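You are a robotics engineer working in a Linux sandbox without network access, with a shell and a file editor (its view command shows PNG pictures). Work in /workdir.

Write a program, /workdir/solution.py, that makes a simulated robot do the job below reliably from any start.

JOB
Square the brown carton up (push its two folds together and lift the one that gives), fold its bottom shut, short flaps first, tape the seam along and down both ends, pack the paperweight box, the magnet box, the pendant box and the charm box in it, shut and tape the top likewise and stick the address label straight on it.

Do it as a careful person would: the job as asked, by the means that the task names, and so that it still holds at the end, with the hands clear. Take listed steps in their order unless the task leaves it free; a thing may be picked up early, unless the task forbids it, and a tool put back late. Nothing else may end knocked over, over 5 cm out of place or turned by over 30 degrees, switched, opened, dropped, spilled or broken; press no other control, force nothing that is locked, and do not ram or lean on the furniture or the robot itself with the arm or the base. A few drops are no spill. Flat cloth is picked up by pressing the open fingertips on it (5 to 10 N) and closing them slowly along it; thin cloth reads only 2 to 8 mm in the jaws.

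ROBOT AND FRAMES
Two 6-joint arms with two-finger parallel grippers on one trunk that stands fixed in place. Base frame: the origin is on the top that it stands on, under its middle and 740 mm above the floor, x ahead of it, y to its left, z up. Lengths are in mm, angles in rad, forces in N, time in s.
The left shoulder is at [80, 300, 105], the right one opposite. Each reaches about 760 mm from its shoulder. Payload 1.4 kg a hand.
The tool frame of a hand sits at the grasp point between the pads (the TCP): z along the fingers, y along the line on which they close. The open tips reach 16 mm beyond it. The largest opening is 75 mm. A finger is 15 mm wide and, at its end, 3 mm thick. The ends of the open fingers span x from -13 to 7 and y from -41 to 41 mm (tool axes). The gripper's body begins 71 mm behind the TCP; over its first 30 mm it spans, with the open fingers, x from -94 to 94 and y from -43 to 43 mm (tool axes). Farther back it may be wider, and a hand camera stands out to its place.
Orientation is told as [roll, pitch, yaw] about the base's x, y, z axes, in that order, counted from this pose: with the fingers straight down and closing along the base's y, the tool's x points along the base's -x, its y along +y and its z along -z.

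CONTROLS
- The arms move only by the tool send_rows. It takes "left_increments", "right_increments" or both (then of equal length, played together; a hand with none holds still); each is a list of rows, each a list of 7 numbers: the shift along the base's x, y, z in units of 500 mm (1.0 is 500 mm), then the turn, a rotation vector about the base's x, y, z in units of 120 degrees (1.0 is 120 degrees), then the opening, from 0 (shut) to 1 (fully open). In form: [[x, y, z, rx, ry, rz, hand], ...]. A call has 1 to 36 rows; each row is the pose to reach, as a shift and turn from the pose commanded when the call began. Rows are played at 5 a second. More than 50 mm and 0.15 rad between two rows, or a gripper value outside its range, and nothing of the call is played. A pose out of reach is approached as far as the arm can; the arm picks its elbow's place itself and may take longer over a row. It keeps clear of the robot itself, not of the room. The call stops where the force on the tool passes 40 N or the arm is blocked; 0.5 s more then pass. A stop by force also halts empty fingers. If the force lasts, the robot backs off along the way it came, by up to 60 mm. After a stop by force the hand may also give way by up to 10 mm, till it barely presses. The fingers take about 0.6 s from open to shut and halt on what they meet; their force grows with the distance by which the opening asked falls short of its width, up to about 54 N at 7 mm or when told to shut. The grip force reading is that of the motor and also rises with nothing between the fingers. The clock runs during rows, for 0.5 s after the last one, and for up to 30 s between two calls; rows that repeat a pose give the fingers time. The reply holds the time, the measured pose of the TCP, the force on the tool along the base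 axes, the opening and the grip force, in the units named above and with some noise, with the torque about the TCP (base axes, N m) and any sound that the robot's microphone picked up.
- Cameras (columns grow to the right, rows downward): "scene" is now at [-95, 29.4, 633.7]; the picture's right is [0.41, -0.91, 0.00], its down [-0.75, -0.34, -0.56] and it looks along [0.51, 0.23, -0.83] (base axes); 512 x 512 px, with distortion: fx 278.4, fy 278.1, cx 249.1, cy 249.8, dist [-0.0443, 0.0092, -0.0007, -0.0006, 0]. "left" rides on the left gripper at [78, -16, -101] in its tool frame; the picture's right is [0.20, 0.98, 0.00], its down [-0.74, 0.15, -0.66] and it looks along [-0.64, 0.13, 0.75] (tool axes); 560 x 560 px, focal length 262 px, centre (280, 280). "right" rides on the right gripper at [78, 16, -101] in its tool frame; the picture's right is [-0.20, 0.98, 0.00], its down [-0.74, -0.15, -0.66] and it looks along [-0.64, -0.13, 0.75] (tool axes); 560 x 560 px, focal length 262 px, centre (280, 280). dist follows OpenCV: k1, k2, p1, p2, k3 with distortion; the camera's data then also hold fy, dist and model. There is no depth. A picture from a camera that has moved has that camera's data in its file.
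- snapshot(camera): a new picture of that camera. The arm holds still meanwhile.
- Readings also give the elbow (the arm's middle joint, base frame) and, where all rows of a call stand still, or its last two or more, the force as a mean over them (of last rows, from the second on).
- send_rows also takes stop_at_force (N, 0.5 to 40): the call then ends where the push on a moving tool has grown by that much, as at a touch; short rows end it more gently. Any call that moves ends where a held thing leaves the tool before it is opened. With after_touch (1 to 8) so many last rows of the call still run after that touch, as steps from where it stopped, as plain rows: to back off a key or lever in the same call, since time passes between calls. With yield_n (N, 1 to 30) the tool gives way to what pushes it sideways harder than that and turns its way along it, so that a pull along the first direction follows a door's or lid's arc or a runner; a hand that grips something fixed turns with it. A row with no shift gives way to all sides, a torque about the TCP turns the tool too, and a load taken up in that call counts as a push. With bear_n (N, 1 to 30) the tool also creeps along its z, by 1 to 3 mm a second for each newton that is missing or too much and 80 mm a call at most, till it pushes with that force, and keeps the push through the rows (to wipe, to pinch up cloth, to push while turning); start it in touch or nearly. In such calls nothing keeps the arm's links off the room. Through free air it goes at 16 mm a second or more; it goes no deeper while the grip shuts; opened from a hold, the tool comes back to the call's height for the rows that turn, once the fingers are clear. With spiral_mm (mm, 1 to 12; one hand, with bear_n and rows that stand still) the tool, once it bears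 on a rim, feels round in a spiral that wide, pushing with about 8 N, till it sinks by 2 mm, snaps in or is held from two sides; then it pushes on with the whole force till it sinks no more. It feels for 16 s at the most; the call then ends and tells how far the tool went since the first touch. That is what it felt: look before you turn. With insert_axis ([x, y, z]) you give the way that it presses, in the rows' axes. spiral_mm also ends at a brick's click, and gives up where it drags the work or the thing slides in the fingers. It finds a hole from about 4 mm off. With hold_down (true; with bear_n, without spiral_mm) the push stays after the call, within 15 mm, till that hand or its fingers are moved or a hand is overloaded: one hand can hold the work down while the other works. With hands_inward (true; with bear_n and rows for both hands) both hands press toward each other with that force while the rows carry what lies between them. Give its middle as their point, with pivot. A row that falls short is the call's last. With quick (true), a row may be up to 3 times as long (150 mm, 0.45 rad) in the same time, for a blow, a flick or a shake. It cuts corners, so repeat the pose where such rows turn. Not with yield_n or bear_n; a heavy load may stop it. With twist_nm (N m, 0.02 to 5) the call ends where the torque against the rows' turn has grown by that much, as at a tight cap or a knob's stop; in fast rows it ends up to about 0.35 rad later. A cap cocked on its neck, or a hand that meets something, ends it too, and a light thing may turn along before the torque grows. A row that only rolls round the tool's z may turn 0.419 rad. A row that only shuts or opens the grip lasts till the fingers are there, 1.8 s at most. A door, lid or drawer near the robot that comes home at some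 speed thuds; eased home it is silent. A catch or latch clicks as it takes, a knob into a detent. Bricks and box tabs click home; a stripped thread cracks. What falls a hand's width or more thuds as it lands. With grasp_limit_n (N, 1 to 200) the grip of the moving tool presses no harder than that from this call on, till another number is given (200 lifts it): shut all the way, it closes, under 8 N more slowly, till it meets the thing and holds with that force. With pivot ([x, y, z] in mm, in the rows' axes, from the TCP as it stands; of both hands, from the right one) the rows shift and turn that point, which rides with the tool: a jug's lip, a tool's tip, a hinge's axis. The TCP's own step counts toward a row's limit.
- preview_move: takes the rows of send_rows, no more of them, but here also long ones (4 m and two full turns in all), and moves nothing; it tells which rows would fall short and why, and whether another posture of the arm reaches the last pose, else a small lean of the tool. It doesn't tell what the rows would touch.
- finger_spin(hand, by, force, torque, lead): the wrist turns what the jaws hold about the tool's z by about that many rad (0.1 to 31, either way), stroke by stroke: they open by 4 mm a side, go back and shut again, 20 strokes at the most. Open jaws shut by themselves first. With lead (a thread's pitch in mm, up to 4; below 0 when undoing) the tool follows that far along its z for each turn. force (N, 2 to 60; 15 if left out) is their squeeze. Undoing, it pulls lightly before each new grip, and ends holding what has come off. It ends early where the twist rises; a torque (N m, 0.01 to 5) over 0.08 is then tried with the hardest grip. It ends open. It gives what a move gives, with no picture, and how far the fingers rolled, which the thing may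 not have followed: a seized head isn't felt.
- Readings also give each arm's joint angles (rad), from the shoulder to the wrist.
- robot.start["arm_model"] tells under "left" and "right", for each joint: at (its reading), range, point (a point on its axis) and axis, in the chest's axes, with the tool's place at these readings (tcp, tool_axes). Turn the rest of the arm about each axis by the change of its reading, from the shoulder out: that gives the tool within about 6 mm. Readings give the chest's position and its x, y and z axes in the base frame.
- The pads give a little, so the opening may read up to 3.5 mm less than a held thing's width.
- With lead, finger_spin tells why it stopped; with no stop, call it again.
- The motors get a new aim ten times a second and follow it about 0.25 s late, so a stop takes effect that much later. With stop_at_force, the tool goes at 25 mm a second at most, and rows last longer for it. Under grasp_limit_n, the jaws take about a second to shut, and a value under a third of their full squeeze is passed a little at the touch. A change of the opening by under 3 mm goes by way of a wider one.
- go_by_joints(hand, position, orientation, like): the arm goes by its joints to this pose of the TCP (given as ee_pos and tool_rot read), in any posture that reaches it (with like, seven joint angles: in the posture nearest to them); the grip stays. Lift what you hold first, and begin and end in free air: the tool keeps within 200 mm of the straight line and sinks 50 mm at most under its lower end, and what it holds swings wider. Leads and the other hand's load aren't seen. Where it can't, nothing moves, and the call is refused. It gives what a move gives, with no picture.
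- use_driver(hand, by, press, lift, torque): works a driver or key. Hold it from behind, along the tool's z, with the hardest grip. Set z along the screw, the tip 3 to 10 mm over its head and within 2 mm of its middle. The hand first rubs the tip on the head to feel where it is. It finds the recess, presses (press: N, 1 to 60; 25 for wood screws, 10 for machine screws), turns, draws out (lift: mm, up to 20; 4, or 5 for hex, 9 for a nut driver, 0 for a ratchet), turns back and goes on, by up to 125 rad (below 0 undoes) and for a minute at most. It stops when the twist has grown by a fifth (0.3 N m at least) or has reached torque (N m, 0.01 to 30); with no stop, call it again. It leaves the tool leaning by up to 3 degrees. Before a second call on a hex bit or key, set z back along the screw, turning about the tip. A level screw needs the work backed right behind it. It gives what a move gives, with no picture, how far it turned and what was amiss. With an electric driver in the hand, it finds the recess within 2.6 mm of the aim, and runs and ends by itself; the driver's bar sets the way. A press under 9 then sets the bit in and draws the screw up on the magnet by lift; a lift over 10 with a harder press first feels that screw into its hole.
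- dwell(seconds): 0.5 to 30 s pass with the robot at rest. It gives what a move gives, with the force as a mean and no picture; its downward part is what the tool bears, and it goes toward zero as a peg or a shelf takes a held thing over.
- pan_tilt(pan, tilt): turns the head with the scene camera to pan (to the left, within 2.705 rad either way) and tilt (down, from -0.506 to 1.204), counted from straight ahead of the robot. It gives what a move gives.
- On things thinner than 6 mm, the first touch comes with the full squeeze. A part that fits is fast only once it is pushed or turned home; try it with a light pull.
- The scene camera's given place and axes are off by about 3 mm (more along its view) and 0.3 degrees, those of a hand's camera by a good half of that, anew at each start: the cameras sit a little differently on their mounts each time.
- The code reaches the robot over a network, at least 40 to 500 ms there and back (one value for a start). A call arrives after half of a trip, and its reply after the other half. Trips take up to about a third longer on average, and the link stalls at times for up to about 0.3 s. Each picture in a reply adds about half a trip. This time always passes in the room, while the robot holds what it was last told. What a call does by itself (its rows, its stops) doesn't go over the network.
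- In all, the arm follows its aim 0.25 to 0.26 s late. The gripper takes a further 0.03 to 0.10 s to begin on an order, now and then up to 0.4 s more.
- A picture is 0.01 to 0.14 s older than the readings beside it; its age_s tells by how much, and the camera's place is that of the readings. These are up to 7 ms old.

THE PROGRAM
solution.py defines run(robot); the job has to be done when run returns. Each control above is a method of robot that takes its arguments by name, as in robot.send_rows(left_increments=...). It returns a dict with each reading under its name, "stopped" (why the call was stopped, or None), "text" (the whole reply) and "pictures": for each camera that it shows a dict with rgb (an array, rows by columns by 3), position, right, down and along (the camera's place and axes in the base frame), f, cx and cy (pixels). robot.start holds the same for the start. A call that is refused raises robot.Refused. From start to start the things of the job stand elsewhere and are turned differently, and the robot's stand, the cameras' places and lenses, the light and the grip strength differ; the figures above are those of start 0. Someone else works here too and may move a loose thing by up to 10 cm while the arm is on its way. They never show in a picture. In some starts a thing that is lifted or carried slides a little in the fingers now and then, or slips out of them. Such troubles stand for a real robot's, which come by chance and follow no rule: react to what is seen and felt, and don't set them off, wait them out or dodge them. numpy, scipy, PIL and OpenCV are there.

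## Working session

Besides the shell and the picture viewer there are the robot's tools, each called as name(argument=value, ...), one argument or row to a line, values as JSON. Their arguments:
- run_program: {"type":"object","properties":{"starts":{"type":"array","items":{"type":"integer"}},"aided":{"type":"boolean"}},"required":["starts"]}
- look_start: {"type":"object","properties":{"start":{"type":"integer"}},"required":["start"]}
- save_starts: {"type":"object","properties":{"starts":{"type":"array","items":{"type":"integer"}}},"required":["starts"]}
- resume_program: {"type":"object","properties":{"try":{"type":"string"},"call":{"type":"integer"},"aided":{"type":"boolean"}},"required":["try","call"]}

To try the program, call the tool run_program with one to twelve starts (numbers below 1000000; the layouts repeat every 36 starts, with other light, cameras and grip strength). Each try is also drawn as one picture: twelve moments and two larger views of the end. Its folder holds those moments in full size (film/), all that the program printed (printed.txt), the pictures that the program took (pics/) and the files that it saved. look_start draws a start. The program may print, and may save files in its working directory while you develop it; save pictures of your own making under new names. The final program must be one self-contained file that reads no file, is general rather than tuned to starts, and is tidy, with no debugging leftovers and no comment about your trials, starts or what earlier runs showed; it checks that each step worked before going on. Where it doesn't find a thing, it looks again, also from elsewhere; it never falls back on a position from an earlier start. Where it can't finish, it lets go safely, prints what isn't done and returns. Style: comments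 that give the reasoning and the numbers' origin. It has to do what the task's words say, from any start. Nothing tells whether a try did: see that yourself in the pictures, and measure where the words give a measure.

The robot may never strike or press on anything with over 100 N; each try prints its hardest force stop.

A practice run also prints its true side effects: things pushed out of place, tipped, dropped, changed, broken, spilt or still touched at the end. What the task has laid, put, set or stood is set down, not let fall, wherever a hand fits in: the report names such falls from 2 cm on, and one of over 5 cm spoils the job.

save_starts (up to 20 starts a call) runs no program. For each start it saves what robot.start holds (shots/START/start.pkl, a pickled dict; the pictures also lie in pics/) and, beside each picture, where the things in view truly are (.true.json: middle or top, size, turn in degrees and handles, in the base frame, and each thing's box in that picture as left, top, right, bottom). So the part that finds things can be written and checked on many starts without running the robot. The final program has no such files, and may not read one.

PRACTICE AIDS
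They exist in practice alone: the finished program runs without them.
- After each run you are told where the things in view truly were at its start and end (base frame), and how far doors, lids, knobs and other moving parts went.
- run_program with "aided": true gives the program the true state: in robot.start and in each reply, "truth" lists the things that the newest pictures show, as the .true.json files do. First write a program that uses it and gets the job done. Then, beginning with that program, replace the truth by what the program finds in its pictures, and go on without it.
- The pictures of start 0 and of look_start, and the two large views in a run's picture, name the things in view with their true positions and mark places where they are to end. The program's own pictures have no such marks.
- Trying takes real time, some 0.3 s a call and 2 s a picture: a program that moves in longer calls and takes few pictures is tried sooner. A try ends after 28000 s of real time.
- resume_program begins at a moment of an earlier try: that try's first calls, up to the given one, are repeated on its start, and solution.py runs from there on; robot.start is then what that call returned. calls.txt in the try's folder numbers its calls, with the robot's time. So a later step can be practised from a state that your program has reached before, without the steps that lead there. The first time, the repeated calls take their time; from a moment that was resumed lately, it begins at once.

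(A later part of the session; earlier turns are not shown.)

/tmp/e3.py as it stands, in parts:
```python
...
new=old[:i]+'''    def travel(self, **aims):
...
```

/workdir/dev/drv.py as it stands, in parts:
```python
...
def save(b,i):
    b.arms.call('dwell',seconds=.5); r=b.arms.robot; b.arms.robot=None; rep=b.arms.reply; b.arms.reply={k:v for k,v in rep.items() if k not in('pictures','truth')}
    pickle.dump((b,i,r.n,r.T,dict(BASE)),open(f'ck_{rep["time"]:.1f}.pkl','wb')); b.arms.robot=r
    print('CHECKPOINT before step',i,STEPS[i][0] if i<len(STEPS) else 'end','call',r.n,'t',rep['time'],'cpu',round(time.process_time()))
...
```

View /workdir/runs/118_start4262/film.png

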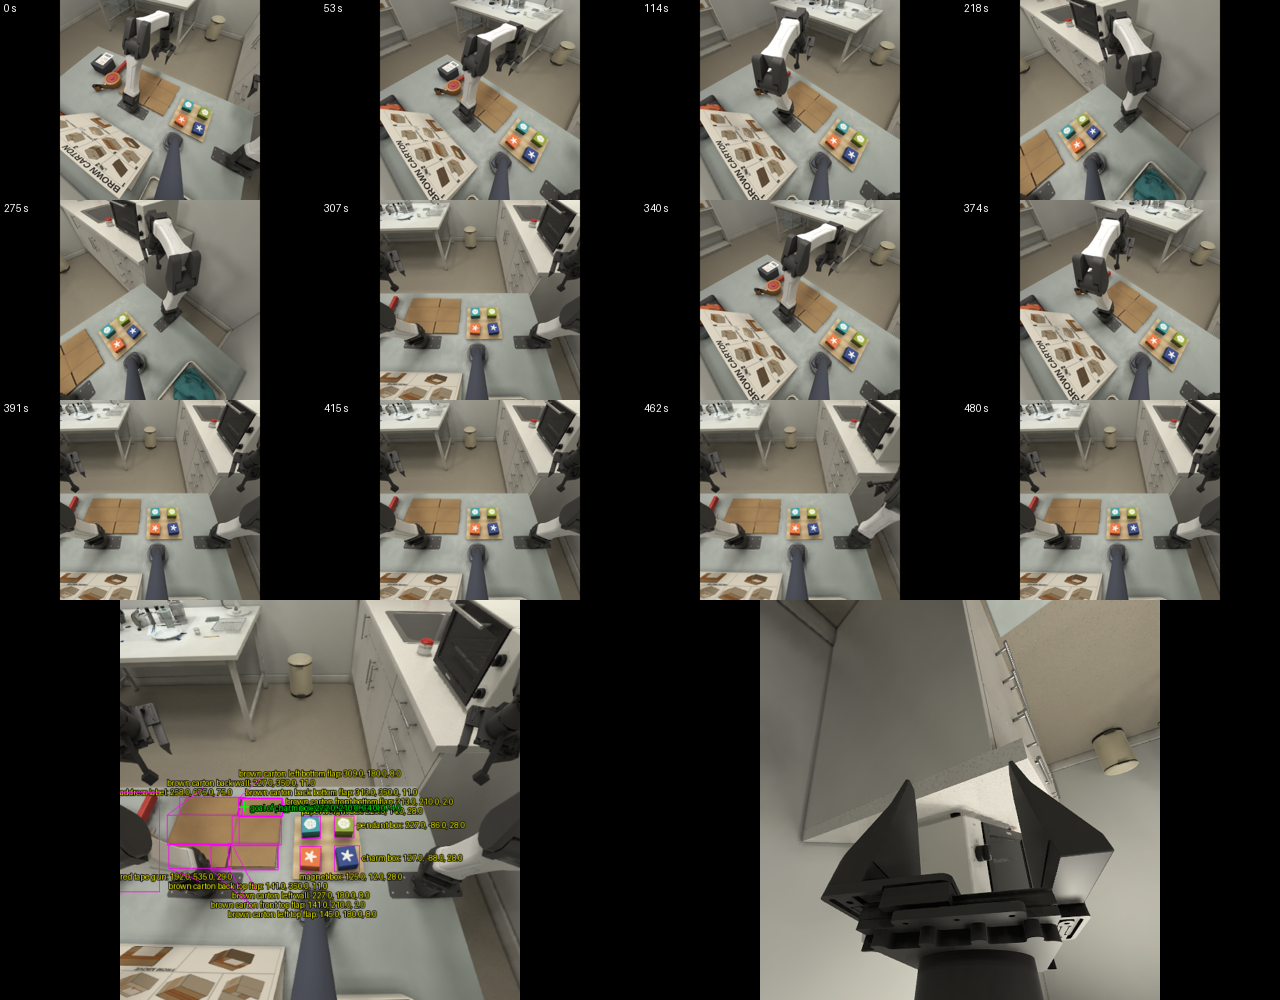

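```bash
cd /workdir && cat src/b_sight.py
```

```text
# ---------------------------------------------------------------- pictures

# A pixel's tint is log(red / green), log(blue / green), each less that of the table top in the same camera, which
# takes out the light and the camera's cast. A colour is a direction of tint in degrees, a tolerance, and the least
# and greatest strength; the least is about half that of the pure colour, so an outline falls where the edge is.
COLOURS = {'card': (-52, 20, .22, 9), 'wood': (-57, 25, .135, .31), 'floor': (-45, 40, .06, .19),
           'red': (-3, 17, .35, 9), 'roll': (-50, 24, .2, 9), 'paperweight box': (175, 35, .27, 9),
           'magnet box': (-32, 12, .42, 9), 'pendant box': (-97, 22, .33, 9), 'charm box': (105, 35, .24, 9)}
GOODS = tuple(name for name in COLOURS if name.endswith('box'))
CIRCLE = np.array([heading(a) for a in np.arange(20) * np.pi / 10])


class Picture:
    """A picture with its camera's place; balls cover the robot as it stood."""

    def __init__(self, camera, data, balls):
        self.camera, self.balls = camera, balls
        self.log = np.log(cv2.GaussianBlur(data['rgb'].astype(np.float32), (0, 0), .6) + 4)
        self.given = np.array(data['position']), frame(data['along'], np.array(data['right']))
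        self.position, self.axes = self.given
        self.focal, self.centre = vec(data['f'], data.get('fy', data['f'])), vec(data['cx'], data['cy'])
        self.distortion = np.array(data.get('dist', np.zeros(5)))
        self.table = np.zeros(3, np.float32)        # the table top's log colour

    def distorted(self, u):
        k1, k2, p1, p2, k3 = self.distortion
        x, y, r = u[..., :1], u[..., 1:], np.minimum((u * u).sum(-1, keepdims=True), 4)
        return u * (1 + r * (k1 + r * (k2 + r * k3)) + 2 * (p1 * y + p2 * x)) + r * vec(p2, p1)

    def pixels(self, points):
        d = (points - self.position) @ self.axes
        return self.centre + self.focal * self.distorted(np.clip(d[..., :2] / np.maximum(d[..., 2:], 1e-3), -4, 4))

    def onto(self, pixels, z):
        """Where the rays of these pixels come down to the height z (far off if they don't)."""
        seen = u = ((pixels - self.centre) / self.focal).reshape(-1, 2)
        for _ in range(4):
            u = u + seen - self.distorted(u)
        rays = np.c_[u, np.ones(len(u))] @ self.axes.T
        return self.position + rays * (self.position[2] - z) / np.maximum(-rays[:, 2:], 1e-3)

    def sample(self, image, points):
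        """The image's values at a grid of points; 0 where they are out of view."""
        u = (self.pixels(points) - .5).astype(np.float32)
        return cv2.remap(image.astype(np.float32), u[..., 0], u[..., 1], cv2.INTER_LINEAR)

    def headroom(self):
        """How much lighter than the table a thing can look."""
        return np.log(255 + 4) - self.table.mean()

    def mask(self, colour):
        """How far each pixel, from 0 to 1, is of a colour."""
        log = self.log - self.table
        red, blue, light = log[..., 0] - log[..., 1], log[..., 2] - log[..., 1], log[..., 1]
        strength = np.hypot(red, blue)
        if colour == 'gun':
            return np.maximum(self.mask('red'), self.mask('roll'))
        if colour == 'table':
            return ((strength < .06) & (abs(light) < .4)).astype(np.float32)
        if colour == 'dark':
            return ((strength < .25) & (light < -.5)).astype(np.float32)
        if colour == 'white':
            # Paper is lighter than the table by 0.25, or by what a bright picture's range leaves of that. Its print
            # is closed over. The robot has white parts too.
            white = (strength < .15) & (log.mean(2) > .65 * min(.25, self.headroom()))
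            white = cv2.morphologyEx(white.astype(np.float32), cv2.MORPH_CLOSE, np.ones((3, 3)))
            return np.maximum(white, holes(white)) * (1 - self.robot())
        hue, tolerance, least, most = COLOURS[colour]
        right = (abs(wrap(np.arctan2(blue, red) - hue * DEG)) < tolerance * DEG) & (strength < most)
        mask = right * np.clip((strength / least - .75) * 2, 0, 1)
        return np.maximum(mask, holes(mask)) if colour in (*GOODS, 'card') else mask        # an emblem, a label, the goods inside

    def cover(self, parts):
        """The pixels that these convex parts cover."""
        image = np.zeros(self.log.shape[:2], np.uint8)
        for part in parts:
            if ((part - self.position) @ self.axes[:, 2]).min() > 5:
                cv2.fillConvexPoly(image, cv2.convexHull(self.pixels(part).astype(np.int32)), 1)
        return image

    def robot(self):
        """The pixels that the robot may hide; what rides with the camera needs no margin."""
        away = np.linalg.norm(self.balls[:, :3] - self.position, axis=1)
        return self.cover(b[:3] + (b[3] + 8 * (d > 180)) * CIRCLE @ frame(b[:3] - self.position, vec(.3, .5, .8)).T
                          for b, d in zip(self.balls, away) if d > b[3] + 20)


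def lit_as_at(place, pictures):
    """The pictures with the table taken to be as light as it is round a place, where a lamp may shine on it. Those
    of a hand's camera are left out if that is as white as paper."""
    ring, pictures = at(place) + np.array([r * CIRCLE for r in (110, 140, 170)]), [copy.copy(p) for p in pictures]
    for p in pictures:
        p.table = p.table + max(np.percentile(p.sample((p.log - p.table).mean(2) * (1 - p.robot()), ring), 75), 0)
    return [p for p in pictures if p.camera == 'scene' or p.headroom() > .08]


def holes(mask):
    return ndimage.binary_fill_holes(mask > .5) & (mask <= .5)


def grid(x0, x1, y0, y1, z, cell):
    """Points on a level plane, x by rows and y by columns."""
    x, y = np.meshgrid(np.arange(x0, x1, cell), np.arange(y0, y1, cell), indexing='ij')
    return np.dstack([x, y, 0 * x + z])


class View:
    """The surroundings of a shape in one picture, in cells of about cell mm, for comparing outlines."""

    def __init__(self, picture, mask, hidden, parts, cell):
        self.picture, points = picture, np.vstack(parts)
        per_mm = picture.focal[0] / norm(points.mean(0) - picture.position)
        u, margin = picture.pixels(points), (12 + 5 * cell) * per_mm
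        self.corner = np.clip(u.min(0) - margin, 0, mask.shape[0] - 8).astype(int)
        end = np.clip(u.max(0) + margin, self.corner + 8, mask.shape[0]).astype(int)
        self.size = np.maximum((end - self.corner) / max(cell * per_mm, 1), 4).astype(int)
        self.scale = self.size / (end - self.corner)
        window = np.s_[self.corner[1]:end[1], self.corner[0]:end[0]]
        self.mask, self.known = (cv2.resize(a[window].astype(np.float32), tuple(self.size), interpolation=cv2.INTER_AREA)
                                 for a in (mask, np.maximum(1 - hidden, mask)))

    def draw(self, parts):
        image = np.zeros(4 * self.size[::-1], np.uint8)         # four times as fine, for parts of a cell
        for part in parts:
            u = (self.picture.pixels(part) - self.corner) * self.scale * 4 - .5
            cv2.fillConvexPoly(image, cv2.convexHull((u * 16).astype(np.int32)), 255, shift=4)
        return cv2.resize(image, tuple(self.size), interpolation=cv2.INTER_AREA) / np.float32(255)

    def misfit(self, parts):
        return cv2.GaussianBlur(self.draw(parts) * self.known - self.mask, (0, 0), 1.1).ravel()

    def overlap(self, parts):
        """Cells that both the shape and the colour cover, and those that either does near the shape."""
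        drawn = self.draw(parts)
        near = cv2.dilate(drawn, np.ones((9, 9))) > 0
        return vec(np.minimum(drawn * self.known, self.mask).sum(), np.maximum(drawn * self.known, self.mask)[near].sum())


def fit(pictures, colour, shape, guess, steps, others=(), cells=(12, 5, 2), trust=0):
    """The numbers for which shape(numbers), a list of convex parts, best covers a colour, and the share of overlap.
    Each of steps moves the outline by about 1 mm. The robot and the other parts given may hide some of it; where
    they hide nearly all, the share tends to trust."""
    x, steps = np.array(guess, float), np.array(steps, float)
    layers = [(p, p.mask(colour) * (1 - p.cover(others)), p.robot() | p.cover(others)) for p in pictures]
    for cell in cells:
        for _ in range(10):
            views = [View(*layer, shape(x), cell) for layer in layers]

            def misfit(at):
                parts = shape(at)
                return np.concatenate([v.misfit(parts) for v in views])

            now = misfit(x)
            slopes = np.column_stack([misfit(x + d / 2) - misfit(x - d / 2) for d in np.diag(steps * cell)])
            change = np.clip(np.linalg.solve(slopes.T @ slopes + .15 * np.eye(len(x)), -slopes.T @ now), -2.5, 2.5)
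            x += change * steps * cell
            if abs(change).max() < .12:
                break
    both, either = sum(v.overlap(shape(x)) for v in views)
    return x, (both + 40 * trust) / (either + 10 + 30 * trust)


def search(pictures, z, layers, within):
    """The places and headings at which patterns, drawn round the origin, best match their colours at the height z.
    Layers holds for each colour its convex parts and those that cover them."""
    cell, half = 5, 48
    points, maps = grid(*within, z, cell), []
    for colour, _, _ in layers:
        masks = [(p, p.mask(colour)) for p in pictures]
        votes = sum(p.sample(2 * m - np.maximum(1 - p.robot(), m), points) for p, m in masks)
        maps.append(np.pad(np.clip(votes, -1, 1), half))
    yaws, scores = np.arange(60) * np.pi / 30, []
    for yaw in yaws:
        score = 0
        for votes, (_, parts, covers) in zip(maps, layers):
            pattern = np.zeros((2 * half + 1,) * 2, np.float32)
            for part, value in [(p, 1) for p in parts] + [(p, 0) for p in covers]:
                u = (part @ turn(yaw * UP).T)[:, 1::-1] / cell + half
                cv2.fillConvexPoly(pattern, cv2.convexHull(u.round().astype(np.int32)), value)
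            rim = cv2.dilate(pattern, np.ones((7, 7))) - pattern        # there the colour must end
            score = score + cv2.matchTemplate(votes, pattern - rim / 2, cv2.TM_CCORR) / pattern.sum()
        scores.append(score)
    scores, found = np.array(scores), []
    for _ in range(3):
        k, i, j = np.unravel_index(scores.argmax(), scores.shape)
        found.append(vec(*points[i, j, :2], yaws[k]))
        scores[:, max(i - 10, 0):i + 11, max(j - 10, 0):j + 11] = -9       # the next lies at least 50 mm away
    return found


# ---------------------------------------------------------------- the cameras, and the arms' true place

LANDMARK_HEIGHT = {**dict.fromkeys(GOODS, 48), 'hub': 54}


def landmarks(picture):
    """The pixels of the goods' emblems and of the tape roll's hub. Each is a hole in another colour, and so is
    wholly in view if it is found at all. Its middle is taken on its own level, not in the slanted picture."""
    found = {}
    for name, z in LANDMARK_HEIGHT.items():
        hue, tolerance, least, _ = COLOURS['roll' if name == 'hub' else name]
        log = picture.log - picture.table
        red, blue = log[..., 0] - log[..., 1], log[..., 2] - log[..., 1]
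        outer = (abs(wrap(np.arctan2(blue, red) - hue * DEG)) < tolerance * DEG) & (np.hypot(red, blue) > least)
        inner = picture.mask('red') > .5 if name == 'hub' else (np.hypot(red, blue) < .2) & (log[..., 1] > 0)
        labels, _ = ndimage.label(holes(outer))
        for k, window in enumerate(ndimage.find_objects(labels), 1):
            hole = labels[window] == k
            if hole.sum() < 12 or inner[window][hole].mean() < .4:
                continue
            points = picture.onto(np.argwhere(hole)[:, ::-1] + vec(window[1].start, window[0].start) + .5, z)
            depth = (points - picture.position) @ picture.axes[:, 2]
            area = depth ** 3 / picture.focal.prod() / (picture.position[2] - z)        # of each pixel, on that level
            middle = area @ points / area.sum()
            usual = 4400 if name == 'hub' else 650      # mm2: a disc 75 mm across; a star or a round figure
            if abs(np.log(area.sum() / usual)) < (.4 if name == 'hub' else 1.1) and middle[0] > 20 and depth.max() < 1200:
                found[name] = picture.pixels(middle)
    return found


class Eyes:
    """Takes pictures, and finds how far the cameras and the joints are from where they are read."""

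    def __init__(self, arms):
        self.arms, self.pan = arms, None
        self.error = {c: np.zeros(6) for c in ('scene', *HANDS)}        # shift and turn of each camera on its mount
        self.samples = {c: np.zeros((0, 3)) for c in self.error}        # of the table's colour in each camera
        self.mount = {}
        for h in HANDS:
            p, R = chain(h, arms.joints(h))[:2]
            position, axes = Picture(h, arms.reply['pictures'][h], None).given
            self.mount[h] = (position - p) @ R, R.T @ axes

    def turn_head(self, pan):
        if pan != self.pan:
            self.arms.call('pan_tilt', pan=float(pan), tilt=.95)        # that tilt looks at the middle of the table
            self.pan = pan

    def look(self, camera):
        data = self.arms.robot.snapshot(camera=camera)['pictures'][camera]
        picture = Picture(camera, data, np.vstack([self.arms.balls(h, self.arms.joints(h)) for h in HANDS]))
        if camera in HANDS:
            R = picture.axes @ self.mount[camera][1].T
            picture.joints = joints_for(camera, picture.position - R @ self.mount[camera][0] + self.arms.shift[camera], R)[0]
        self.place(picture)
        front, right, left = self.arms.table
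        points = grid(-40, front - 20, right + 20, left - 20, 0, 12)
        seen = picture.sample(picture.log, points)[picture.sample(1 - picture.robot(), points) > .99]
        pale = seen[(np.hypot(*(seen[:, ::2] - seen[:, 1:2]).T) < .45) & (seen[:, 1] > 4.4)]        # nor in deep shadow
        self.samples[camera] = np.vstack([self.samples[camera], pale])
        pale = self.samples[camera if len(self.samples[camera]) > 100 else 'scene']
        coolness = pale[:, 2] - pale[:, 0]          # under any cast, the table is bluer than the wood and the card on it
        picture.table = np.median(pale[abs(coolness - np.percentile(coolness, 80)) < .08], 0).astype(np.float32)
        return picture

    def place(self, picture, error=None, offset=None, shift=0.):
        """Sets a picture's camera where it truly was."""
        error = self.error[picture.camera] if error is None else error
        position, axes = picture.given
        if picture.camera in HANDS:
            offset = self.arms.offset[picture.camera] if offset is None else offset
            p, R = chain(picture.camera, picture.joints + offset)[:2]
            position, axes = p + shift + R @ self.mount[picture.camera][0], R @ self.mount[picture.camera][1]
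        picture.position, picture.axes = position + axes @ error[:3], axes @ turn(error[3:])

    def look_round(self):
        pictures = []
        for pan in (-.75, .75, 0):
            self.turn_head(pan)
            pictures.append(self.look('scene'))
        return pictures

    def viewpoints(self, hand, target, count, chance):
        """Poses, as unlike as chance makes them, in which a hand's camera sees a target beyond the fingertips."""
        arms, found = self.arms, []
        sight = frame(vec(-.35, 0, .94), X)             # in the tool frame: the upper half of the picture
        nearest = max(170, norm(target - BASE[hand]) - 480)
        fixed = arms.fixed_balls(hand)
        for _ in range(4000):
            toward = unit(chance.normal(size=3) - 1.2 * UP)
            aim = Aim(target - toward * chance.uniform(nearest, nearest + 170),
                      frame(toward, chance.normal(size=3)) @ sight.T, 75., at=self.mount[hand][0])
            q, margin = joints_for(hand, aim.p - aim.R @ aim.at, aim.R)
            if toward[2] < -.4 and margin > .12 and aim.p[2] < 480 and arms.clearances(hand, q, fixed, 75).min() > 30:
                found.append((q, aim))
                if len(found) == count:
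                    break
        return found

    def tour(self, hand, targets, counts=(9, 5)):
        """Pictures of two targets from many postures of an arm, the nearer target more often."""
        arms, chance, pictures = self.arms, np.random.default_rng(1), []
        near, far = sorted(targets, key=lambda t: norm(t - BASE[hand] * vec(1, .4, 1)))
        poses = self.viewpoints(hand, near, counts[0], chance) + self.viewpoints(hand, far, counts[1], chance)
        while poses:
            poses.sort(key=lambda pose: norm((pose[0] - arms.sent[hand]) * vec(3, 2, 2, 1, 1, 1)))
            try:
                arms.travel(**{hand: poses.pop(0)[1]})
            except Trouble:
                continue
            pictures.append(self.look(hand))
        return pictures

    def adjust(self, pictures):
        """Fits the landmarks' places, the cameras' errors, the joints' offsets and a shift of each arm's foot to
        the pictures. Each unknown is counted in its usual size: 3 mm and 0.3 degrees for the head's camera, half
        that for a hand's, 0.7 degrees for the big joints and 2 for the wrist's.
        At the home posture the readings are true to 3 mm along the table, which ties the shift to the offsets."""
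        seen, home = [(p, landmarks(p)) for p in pictures], self.arms.home
        rough = {n: np.median([p.onto(f[n], z)[0] for p, f in seen if n in f], 0)
                 for n, z in LANDMARK_HEIGHT.items() if any(n in f for _, f in seen)}
        seen = [(p, {n: u for n, u in f.items() if norm(p.onto(u, rough[n][2])[0] - rough[n]) < 130}) for p, f in seen]
        camera_size, joint_size = vec(3, 3, 3, .3 * DEG, .3 * DEG, .3 * DEG), vec(.7, .7, .7, 2, 2, 2) * DEG

        def unpack(x):
            errors = {'scene': (x[:6] * camera_size,)}
            for h, y in zip(HANDS, (x[6:21], x[21:36])):
                moved = chain(h, home[h] + y[6:12] * joint_size)[0] - chain(h, home[h])[0]
                errors[h] = y[:6] * camera_size * .6, y[6:12] * joint_size, (3 * y[12:] - moved) * vec(1, 1, 0) + y[14] * UP
            return errors, {n: p + d * vec(100, 100, 1) for (n, p), d in zip(rough.items(), x[36:].reshape(-1, 3))}

        def misses(x):
            errors, places = unpack(x)
            for p, _ in seen:
                self.place(p, *errors[p.camera])
            return np.concatenate([p.pixels(places[n]) - u for p, f in seen for n, u in f.items()])

        x = np.zeros(36 + 3 * len(rough))
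        for trusted in (30, 6, 2):      # pixels; a greater miss, as of a thing moved meanwhile, counts ever less
            x = optimize.least_squares(lambda x: np.r_[trusted * np.arctan(misses(x) / trusted) / 1.2, x], x,
                                       max_nfev=12, ftol=1e-3).x
        check(np.median(abs(misses(x))) < 1.5, 'the pictures do not agree with the readings of the arms')
        errors = unpack(x)[0]
        self.error = {c: e[0] for c, e in errors.items()}
        for h in HANDS:
            self.arms.set_offset(h, *errors[h][1:])
```

```bash
cd /workdir && cat src/d_bench.py
```

```text
# ---------------------------------------------------------------- the bench

FEET = [plain_block(NOMINAL_BASE[h], 0, 92, 200, 20) for h in HANDS] + [plain_block((0, 0), 0, 104, 104, 20)]


class Bench:
    """The robot, and where the things on the table were last seen."""

    def __init__(self, robot):
        self.arms = Arms(robot)
        self.eyes = Eyes(self.arms)
        self.pose, self.home = {}, {}       # home: where a thing that was moved out of its place belongs
        self.form = 'flat'                  # of the carton
        self.maybe = []                     # other forms and poses that a step under way may leave it in
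        self.packed = {}                    # the goods in the carton, with their slots
        self.label_side = None              # from which side the label was pinched
        self.tries = 0                      # how often the present step has failed
        self.gun_fell = None                # where, till it is found lying as it should
        self.carrying = None                # the hand, the thing, the pose that it had, and the aim of the grip

    def kind(self, name):
        return KINDS[self.form if name == 'carton' else name]

    def note(self, name, pose):
        if name in GOODS:       # they start on the board, but may be moved or fall off it
            off = 'board' in self.pose and self.arms.blocks['board'].gaps(vec([*pose[:2], 0, 0]))[0] > 0
            pose = np.r_[pose[:3], 0 if off else 8]
        self.pose[name] = np.array(pose, float)
        self.arms.blocks[name] = Block(self.kind(name).bulk(pose), pose[2])

    def forget(self, name):
        self.pose.pop(name, None)
        self.arms.blocks.pop(name, None)

    def release(self):
        """Notes that nothing is carried any more."""
        hand, self.carrying = self.carrying[0], None
        self.arms.load[hand], self.arms.held[hand] = None, NO_BALLS

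    def lose_gun(self, place):
        """Notes about where the gun has fallen. With the usual clearance, this block covers it standing too."""
        self.gun_fell = place * LEVEL
        self.arms.blocks['gun'] = plain_block(place, 0, 240, 240, 82)

    def room(self, block, but):
        """The gap between a block and the nearest foot or other thing."""
        others = FEET + [b for name, b in self.arms.blocks.items() if name != but]
        return min(b.gaps(block.floor()).min() for b in others)

    def look(self, camera, toward):
        if camera == 'scene':
            self.eyes.turn_head(.75 * np.sign(toward[1]) * (abs(toward[1]) > 330))
        return self.eyes.look(camera)

    def look_at_load(self, hand, *cameras):
        """Pictures in which what a hand holds doesn't count as a part of the robot."""
        balls, self.arms.held[hand] = self.arms.held[hand], NO_BALLS
        pictures = [self.look(camera, self.arms.point(hand)) for camera in cameras]
        self.arms.held[hand] = balls
        return pictures

    def match(self, name, pictures, guess, trust=0):
        """Fits a thing to pictures. Things that stand on it, or could be taken for it, are left out."""
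        kind = self.kind(name)
        unclear = {'card': ('board', 'gun', *GOODS), 'wood': ('carton', *GOODS), 'red': ('magnet box',),
                   'magnet box': ('gun',)}.get(kind.colour, ())
        others = [part for n in unclear if n in self.pose for part in self.kind(n).bulk(self.pose[n])]
        if name == 'label':
            pictures = lit_as_at(guess, pictures)
        if name == 'board':     # in warm light the floor has the same colour
            front, right, left = self.arms.table
            others += [slab(p, 0, 400, 400, 0, 0) for p in ((front + 195, guess[1]), (guess[0], right - 195), (guess[0], left + 195))]
        return fit(pictures, kind.colour, kind.shape, guess, kind.steps, others, kind.cells, trust)

    def hunt(self, name, pictures, least):
        """Whether these pictures show a thing anywhere on the table; its pose is noted."""
        kind, (front, right, left) = self.kind(name), self.arms.table
        known = self.pose.get(name, vec(0, 0, 0, 8)[:len(kind.steps)])
        origin = np.r_[0, 0, 0, known[3:]]
        parts = kind.shape(origin)
        layers = [(kind.colour, parts, [])] + [('dark', feeder_shape(origin), parts)] * (name == 'label')
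        top = np.vstack(parts)[:, 2].max()
        for guess in search(pictures, top if top < 100 else top / 2, layers, (0, front, right, left)):
            turns = range(4 if top > 100 else 1)        # a tall thing's outline on a level says little about its heading
            pose, overlap = max((self.match(name, pictures, np.r_[guess + k * np.pi / 4 * UP, known[3:]]) for k in turns),
                                key=lambda match: match[1])
            if name == 'label':         # the feeder must be under it
                _, feeder = fit(lit_as_at(pose, pictures), 'dark', feeder_shape, pose, (0, 0, 0), label_shape(pose), (5,), 1)
                overlap = min(overlap, feeder + .1)
            if overlap > least and pose[0] < front and right < pose[1] < left:
                pose[2] = known[2] + wrap(pose[2] - known[2], kind.symmetry)
                self.note(name, pose)
                return True
        return False

    def find(self, name, pictures=()):
        """Searches for a thing: in these pictures, then with the free hands elsewhere and through their cameras."""
        chance = np.random.default_rng(2)
        for attempt in range(4):
            if pictures and self.hunt(name, pictures, self.kind(name).least - .04 * attempt):
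                return
            check(attempt < 3, f'the {name} is not to be seen')
            pictures = []
            for h in HANDS:
                if self.carrying and self.carrying[0] == h:
                    continue
                target = at(self.pose[name]) if name in self.pose and attempt < 2 else vec(250, SIDE[h] * 250 * attempt, 0)
                try:
                    for _, aim in self.eyes.viewpoints(h, target, attempt, chance) if attempt else ():
                        self.arms.travel(**{h: aim})
                        pictures.append(self.eyes.look(h))
                    self.arms.travel(**{h: (PARK, AHEAD, PARK)[attempt][h]})
                except Trouble:
                    pass
            pictures += self.eyes.look_round()

    def update(self, name, pictures, trust=0):
        pose, overlap = self.match(name, pictures, self.pose[name], trust)
        if overlap > self.kind(name).least:
            self.note(name, pose)
        else:
            self.find(name, pictures)

    def see(self, name, *cameras):
        """The pose of a thing, from a new look with the head and these hands."""
        self.update(name, [self.look(c, self.pose[name]) for c in ('scene', *cameras)])
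        return self.pose[name]

    def guesses(self):
        """The forms and poses that the carton may have after a step has failed. Flaps rest open, half open or shut."""
        for form, pose in [(self.form, self.pose['carton']), *self.maybe]:
            if form == 'flat':
                yield form, pose
            elif form == 'tube':
                yield 'flat', np.r_[at(pose, (FLAT - LONG) / 2)[:2], pose[2]]
                for slope in (10, 35, 60, 90):
                    yield form, np.r_[pose[:3], slope * DEG]
            else:
                for flaps in ((0, 0, 0), (0, 0, 85), (47, 47, 87), (90, 90, 90)):
                    yield form, np.r_[pose[:3], vec(*flaps) * DEG, pose[6]]

    def review(self):
        """Finds out anew how all things lie."""
        pictures, fits = self.eyes.look_round(), []
        for self.form, guess in list(self.guesses()):
            pose, overlap = self.match('carton', pictures, guess)
            if self.form != 'tube' or 7 * DEG < pose[3] < 140 * DEG:      # the flat carton is as high as a tube at 5 degrees
                fits.append((overlap, self.form, pose))
        _, self.form, pose = max(fits, key=lambda option: option[0])
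        self.note('carton', pose)
        for name in list(self.pose):
            self.update(name, pictures, trust=1)

    def confirm(self, names, *cameras, within=15, follow=False):
        """A last look before things are touched, with the hands staying where they are: someone may have moved them.
        The hands hide much, so later attempts, which come after a look from all round, allow for more. With follow,
        a lesser shift is noted."""
        pictures = [self.look(c, self.pose[names[0]]) for c in ('scene', *cameras)]
        for name in names:
            pose, overlap = self.match(name, pictures, self.pose[name], trust=1)
            moved = norm((pose - self.pose[name])[:3] / self.kind(name).steps[:3])
            check(moved < within + 5 * self.tries and overlap > self.kind(name).least - .2 - .05 * self.tries, f'the {name} has moved')
            if follow:
                self.note(name, np.r_[pose[:3], self.pose[name][3:]])

    def box(self):
        """The middle of the standing carton's top, its heading, and unit vectors along and across its seam."""
        x, y, a = self.pose['carton'][:3]
        return vec(x, y, BODY if self.form == 'upright' else ON_FLAPS), a, heading(a), heading(a + np.pi / 2)

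    def expect_flaps(self, *degrees):
        self.note('carton', np.r_[self.pose['carton'][:3], vec(*degrees) * DEG, self.pose['carton'][6]])

    def work_x(self, best, form):
        """The distance that suits the arms best, unless the table ends too soon. The carton's bottom may overhang,
        but on its open flaps it needs both long ones, 72 mm out, on the table."""
        return min(best, self.arms.table[0] - (55 if form == 'upright' else 80))

    def work_y(self):
        """The carton is worked on a little right of the middle, which suits the left hand's taping, but 140 mm
        (its half diagonal and a margin) from the things on either side."""
        spans = [(b.floor()[:, 1].min(), b.floor()[:, 1].max()) for n, b in self.arms.blocks.items() if n != 'carton']
        right = max([-400] + [high for low, high in spans if low + high < 0])
        left = min([400] + [low for low, high in spans if low + high > 0])
        return float(np.clip(-30, right + 140, left - 140))


def get_bearings(bench):
    """Finds the things, then uses them as landmarks to learn where the cameras and the fingertips truly are."""
    arms, eyes = bench.arms, bench.eyes
    arms.blocks['unknown'] = plain_block((300, 0), 0, 440, 1700, 80)
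    pictures = eyes.look_round()
    arms.move(**{h: arms.aim[h].but(50 * UP) for h in HANDS})
    arms.travel(**PARK)
    pictures += eyes.look_round()
    front, right, _ = arms.table = table_edges(pictures)
    for name, gap, height in (('counter', 14, 160), ('oven', 150, 425)):        # off the table's front right corner
        arms.blocks[name] = plain_block((front + gap + 312, right - gap - 300), 0, 600, 600, height)
    for name in ('gun', 'label', *GOODS, 'board', 'carton'):
        bench.find(name, pictures)
    if slot_side(pictures, bench.pose['carton']) < 0:
        bench.note('carton', bench.pose['carton'] + vec(0, 0, np.pi))
    for h in HANDS:
        pictures += eyes.tour(h, [at(bench.pose['board'], z=40), at(bench.pose['gun'], 37, 8, 45)])
        arms.travel(**{h: PARK[h]})
    eyes.adjust(pictures)
    del arms.blocks['unknown']
    for name in ('gun', 'label', *GOODS, 'board', 'carton'):
        pose, overlap = bench.match(name, pictures[:6], bench.pose[name])
        bench.note(name, pose)
```

```bash
cd /workdir && ls -t dev | head -40; sed -n 66,125p src/c_things.py; cat runs/118_start4262/pics/004_scene.json; echo; head -12 runs/118_start4262/calls.txt; cat dev/drv.py | head -70
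```

```text
packed.py
ends.py
off.py
__pycache__
drv.py
plan.py
lc.sh
cols.py
build.py
tp.py
ck.py
src_088
k9.py
k8.py
k7.py
k6.py
ex8.py
k5.py
k4.py
k3.py
bx.py
v.py
sm.sh
lg.sh
ed.py
k2.py
t4.py
k1.py
t3.py
placed80.pkl
t2.py
t1.py
hx.py
col.py
ex7.py
f9.py
ex6.py
ex5.py
f8.py
f7.py
    nose_up, height = {0: (0, 29), 1: (7, 46), -1: (21, 48)}[edge]
    R = turn(-nose_up * DEG * Y) @ turn(edge * np.pi / 2 * X)
    return gun_shape(pose, [(part - 29 * UP) @ R.T + height * UP for part in (GUN_RED[0], GUN_ROLL, *GUN_TAPE)])


LABEL_LENGTH, LABEL_WIDTH, FEEDER_TOP = 114., 76., 75.


def label_shape(pose, z=FEEDER_TOP):
    """The label, heading toward the end that stands out over the feeder."""
    return [slab(pose, pose[2], LABEL_LENGTH, LABEL_WIDTH, z, z + .3)]


def feeder_shape(pose):
    return [slab(at(pose, -26), pose[2], 118, 120, 0, FEEDER_TOP)]


def label_bulk(pose):
    return label_shape(pose) + feeder_shape(pose)


class Kind:
    """How a thing is recognised: the colour and shape that are compared, the change of each of the pose's numbers
    that moves its outline by 1 mm, the turn after which it looks the same, and all that it fills."""

    def __init__(self, colour, shape, steps, symmetry, bulk=None, least=.7, cells=(12, 5, 2)):
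        self.colour, self.shape, self.steps, self.symmetry = colour, shape, (1, 1, *steps), symmetry
        self.bulk, self.least, self.cells = bulk or (lambda pose: [np.vstack(shape(pose))]), least, cells


ON_FLAPS = BODY + FLAP
KINDS = {'flat': Kind('card', flat_shape, (.006,), np.pi, least=.8),
         'tube': Kind('card', tube_shape, (.006, .008), np.pi, least=.85),
         'upturned': Kind('card', lambda pose: box_shape(pose, ON_FLAPS), (.008, .02, .02, .02, .012), np.pi, least=.85),
         'upright': Kind('card', lambda pose: box_shape(pose, BODY), (.008, .02, .02, .02, .012), np.pi, least=.85),
         'gun': Kind('red', gun_shape, (.008,), 2 * np.pi, gun_bulk, least=.55),
         'label': Kind('white', label_shape, (.02,), 2 * np.pi, label_bulk, least=.7, cells=(8, 4, 2)),
         'board': Kind('wood', board_shape, (.008,), np.pi / 2, least=.55),
         **{name: Kind(name, good_shape, (.03, 0), np.pi / 2, least=.5, cells=(8, 4, 2)) for name in GOODS}}


def table_edges(pictures):
    """The table's front, right and left edge: where, going outward, grey gives way to the floor's beige."""
    points = grid(0, 800, -1000, 1000, 0, 5)
    votes = np.clip(sum(p.sample((p.mask('table') - 2 * p.mask('floor')) * (1 - p.robot()), points) for p in pictures), -2, 1)
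    front = 5 * np.cumsum(votes[:, 130:270].sum(1)).argmax()
    across = votes[:front // 5].sum(0)
    return front, -5 * np.cumsum(across[200::-1]).argmax(), 5 * np.cumsum(across[200:]).argmax()


def slot_side(pictures, pose):
    """1 if the flat carton heads as its pose says, -1 if the other way. The slots between the flaps of its upper
    layer are dark lines that lie 30 mm from the middle, toward the fold that stays down."""
    depth = np.zeros(2)
    for p in pictures:
        light, known = p.log[..., 1], (1 - p.robot())
        for k, side in enumerate((-30, 30)):
            for y in (-85, 85):
                points = np.array([[at(pose, side + dx, y + dy, 10) for dx in range(-16, 17)] for dy in range(-24, 25, 3)])
                if p.sample(known, points).min() > .99:
{"position": [-106.8, 49.4, 635.3], "right": [0.6812, -0.7321, 0.0], "down": [-0.5958, -0.5544, -0.5811], "along": [0.4254, 0.3958, -0.8138], "f": 286.1, "cx": 249.1, "cy": 249.8, "fy": 285.8, "dist": [-0.0443, 0.0092, -0.0007, -0.0006, 0], "model": "radial", "age_s": 0.029}
1 2.1 s pan_tilt
2 2.5 s snapshot
3 5.0 s pan_tilt
4 5.5 s snapshot
5 7.5 s pan_tilt
6 7.9 s snapshot
7 9.4 s send_rows
8 11.3 s send_rows
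9 13.2 s send_rows
10 15.1 s pan_tilt
11 15.5 s snapshot
12 18.0 s pan_tilt
"""driver for the full program in the simulator: logs moves and looks against the truth, writes checkpoints"""
from hx import *
import dv
def where(): return '.'.join([f'{x.name}:{x.lineno}' for x in traceback.extract_stack() if '/src/' in x.filename and 'a_core' not in x.filename and 'g_run' not in x.filename][-1:])
def true_carton(T):
    ths=[T[k]['now'] if k!='back wall' else 180-T[k]['now'] for k in('left wall','right wall','back wall') if k in T]
    if not ths: return 'no truth'
    th=ths[0]*DEG; s=71.5*vec(-np.cos(th),np.sin(th),0); M=[];P=[]
    PARTS={'brown carton':('centre',-s),'back wall':('centre',s),'left wall':('centre',101.5*X),'right wall':('centre',-101.5*X)}
    for e,z in(('top',UP),('bottom',-UP)):
        PARTS.update({f'front {e} flap':('pivot',-s+50*z),f'back {e} flap':('pivot',s+50*z),f'left {e} flap':('pivot',101.5*X+47*z),f'right {e} flap':('pivot',-101.5*X+47*z)})
    for k,(key,m) in PARTS.items():
        if k in T: M.append(m); P.append(T[k][key])
    if len(M)<3: return 'no truth'
    M=np.array(M,float);P=np.array(P,float)
    R=Rotation.align_vectors(P-P.mean(0),M-M.mean(0))[0].as_matrix(); C=P.mean(0)-R@M.mean(0)
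    return f'{C.round()} a={angle_of(R[:,0])/DEG:.0f} ez={np.round(R[:,2]*100)} th={th/DEG:.0f} '+' '.join(''.join(x[0] for x in k.split()[:2])+f"={t['now']:.0f}" for k,t in sorted(T.items()) if 'flap' in k and abs(t['now'])>2)
TRUE={'gun':'red tape gun','label':'address label','board':'goods board'}
def truth_of(b,name):
    T=b.arms.robot.fresh
    if name=='carton': return true_carton(T)
    t=T.get(TRUE.get(name,name)); return t and f"{t['centre']} {t['yaw']} tilt {t['tilt']}"
def failure():
    e=sys.exc_info()[1]; return ' '.join(f'{x.name}:{x.lineno}' for x in traceback.extract_tb(e.__traceback__) if '/src/' in x.filename)+f' {type(e).__name__}: {e}'+('' if isinstance(e,Trouble) else traceback.format_exc()[-600:])
def fmt(p): return f'{p[:2].round()} {(p[2:]/DEG).round() if len(p)!=4 or p[3]<4 else (p[2]/DEG).round()}'
LABEL_LOOKS=False; BENCH=[]; done=set()
def inspect_far(b):
    top,a,e,n=b.box(); target=top+103*e-25*UP; rng=np.random.default_rng(3)
    V=[((v[1].p-target)@e/norm(v[1].p-target),h,v[1]) for h in HANDS for v in b.eyes.viewpoints(h,target,40,rng)]
    c,h,aim=max(V,key=lambda v:v[0])
    try:
        b.arms.travel(**{h:aim}); b.eyes.look(h); print('   FARLOOK',b.arms.robot.n,h,round(c,2)); b.arms.travel(**PARK); b.look('scene',top); print('   NEARLOOK',b.arms.robot.n)
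    except Trouble as t: print('   FARLOOK failed',t)
def instrument():
    record(); move=Arms.move; see=Bench.see; match=Bench.match
    def m(s,left=None,right=None,**k):
        n0=len(s.sounds); move(s,left,right,**k); out=[]
        for h,w in zip(HANDS,(left,right)):
            if w is not None:
                a=s.aim[h]; p=s.point(h,a.at); out.append(f'{h[0].upper()} {p.round()} off{(p-a.p).round()} {norm(turn_of(s.axes(h)@a.R.T))/DEG:.0f}d F{s.force(h).round()} g{s.gap(h):.0f}'.replace('.','').replace('  ',' ').replace('[ ','['))
        if not any(x.name=='tour' for x in traceback.extract_stack()): print(f'{s.robot.n} {s.reply["time"]:.0f}s',where(),*out)
        if LABEL_LOOKS and where().startswith('stick_label') and (s.aim['left'].gap<20) and s.aim['left'].p[2]>120 and s.aim['left'].p[1]<380:
            key=where()
            if key not in done:
                done.add(key); b=BENCH[0]; b.look('scene',s.aim['left'].p); b.eyes.look('left'); print('   LABEL',s.robot.n,truth_of(b,'label'),s.robot.fresh.get('address label',{}).get('foot_top_z'))
    def mt(s,name,pictures,guess,trust=0):
        r=match(s,name,pictures,guess,trust); s.last_overlap=r[1]
        if trust and not any(x.name=='review' for x in traceback.extract_stack()): print(f'{s.arms.robot.n} CONFIRM',name,fmt(r[0]),f'ov {r[1]:.2f} was',fmt(guess))
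        return r
    def se(s,name,*c):
        r=see(s,name,*c); print(f'{s.arms.robot.n} SEE',where(),name,fmt(r),f'ov {s.last_overlap:.2f} | true',truth_of(s,name)); return r
    review=Bench.review
    def rv(s):
        try: review(s)
        finally:
            s.arms.robot.fresh=s.arms.robot.T; print('REVIEW',s.form)
            for k,p in s.pose.items(): print('  ',k,fmt(p),'|',truth_of(s,k))
    Bench.review=rv
    play=Arms.play; relax=Arms.relax
    def pl(s,rows,**k): s.dbg=(dict(s.sent),rows); play(s,rows,**k); s.dbg=None
    def rl(s):
        if getattr(s,'dbg',None):
            sent,rows=s.dbg; s.dbg=None
            for h,r in rows.items():
                print('   STOP',h,'from',(sent[h]/DEG).round(),'to',(r[-1][0]/DEG).round(),len(r),'rows; now',(s.joints(h)/DEG).round(),'read',(np.array(s.reply[h+'_joint angles'])/DEG).round(),'F',s.force(h),'T',s.reply[h+'_torque'])
                print('     clear',dict(zip(['table','behind','fixed','self','column','rim']+list(s.blocks),s.clearances(h,s.joints(h),s.fixed_balls(h)).round().tolist())))
        relax(s)
    Arms.move=m; Bench.see=se; Bench.match=mt; Arms.play=pl; Arms.relax=rl
def save(b,i):
    b.arms.call('dwell',seconds=.5); r=b.arms.robot; b.arms.robot=None; rep=b.arms.reply; b.arms.reply={k:v for k,v in rep.items() if k not in('pictures','truth')}
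```

```bash
cd /workdir && python - <<'E'
from PIL import Image, ImageDraw
d='runs/118_start4262/pics/'
fs=['004_scene','014_scene','027_left','042_left','047_left','038_scene']
W=Image.new('RGB',(1536,1024))
for k,f in enumerate(fs):
    im=Image.open(d+f+'.png').convert('RGB').resize((512,512))
    ImageDraw.Draw(im).text((4,4),f,fill=(255,255,0)); W.paste(im,(512*(k%3),512*(k//3)))
W.save('pics/m2.png')
E
```

```text
(no output)
```

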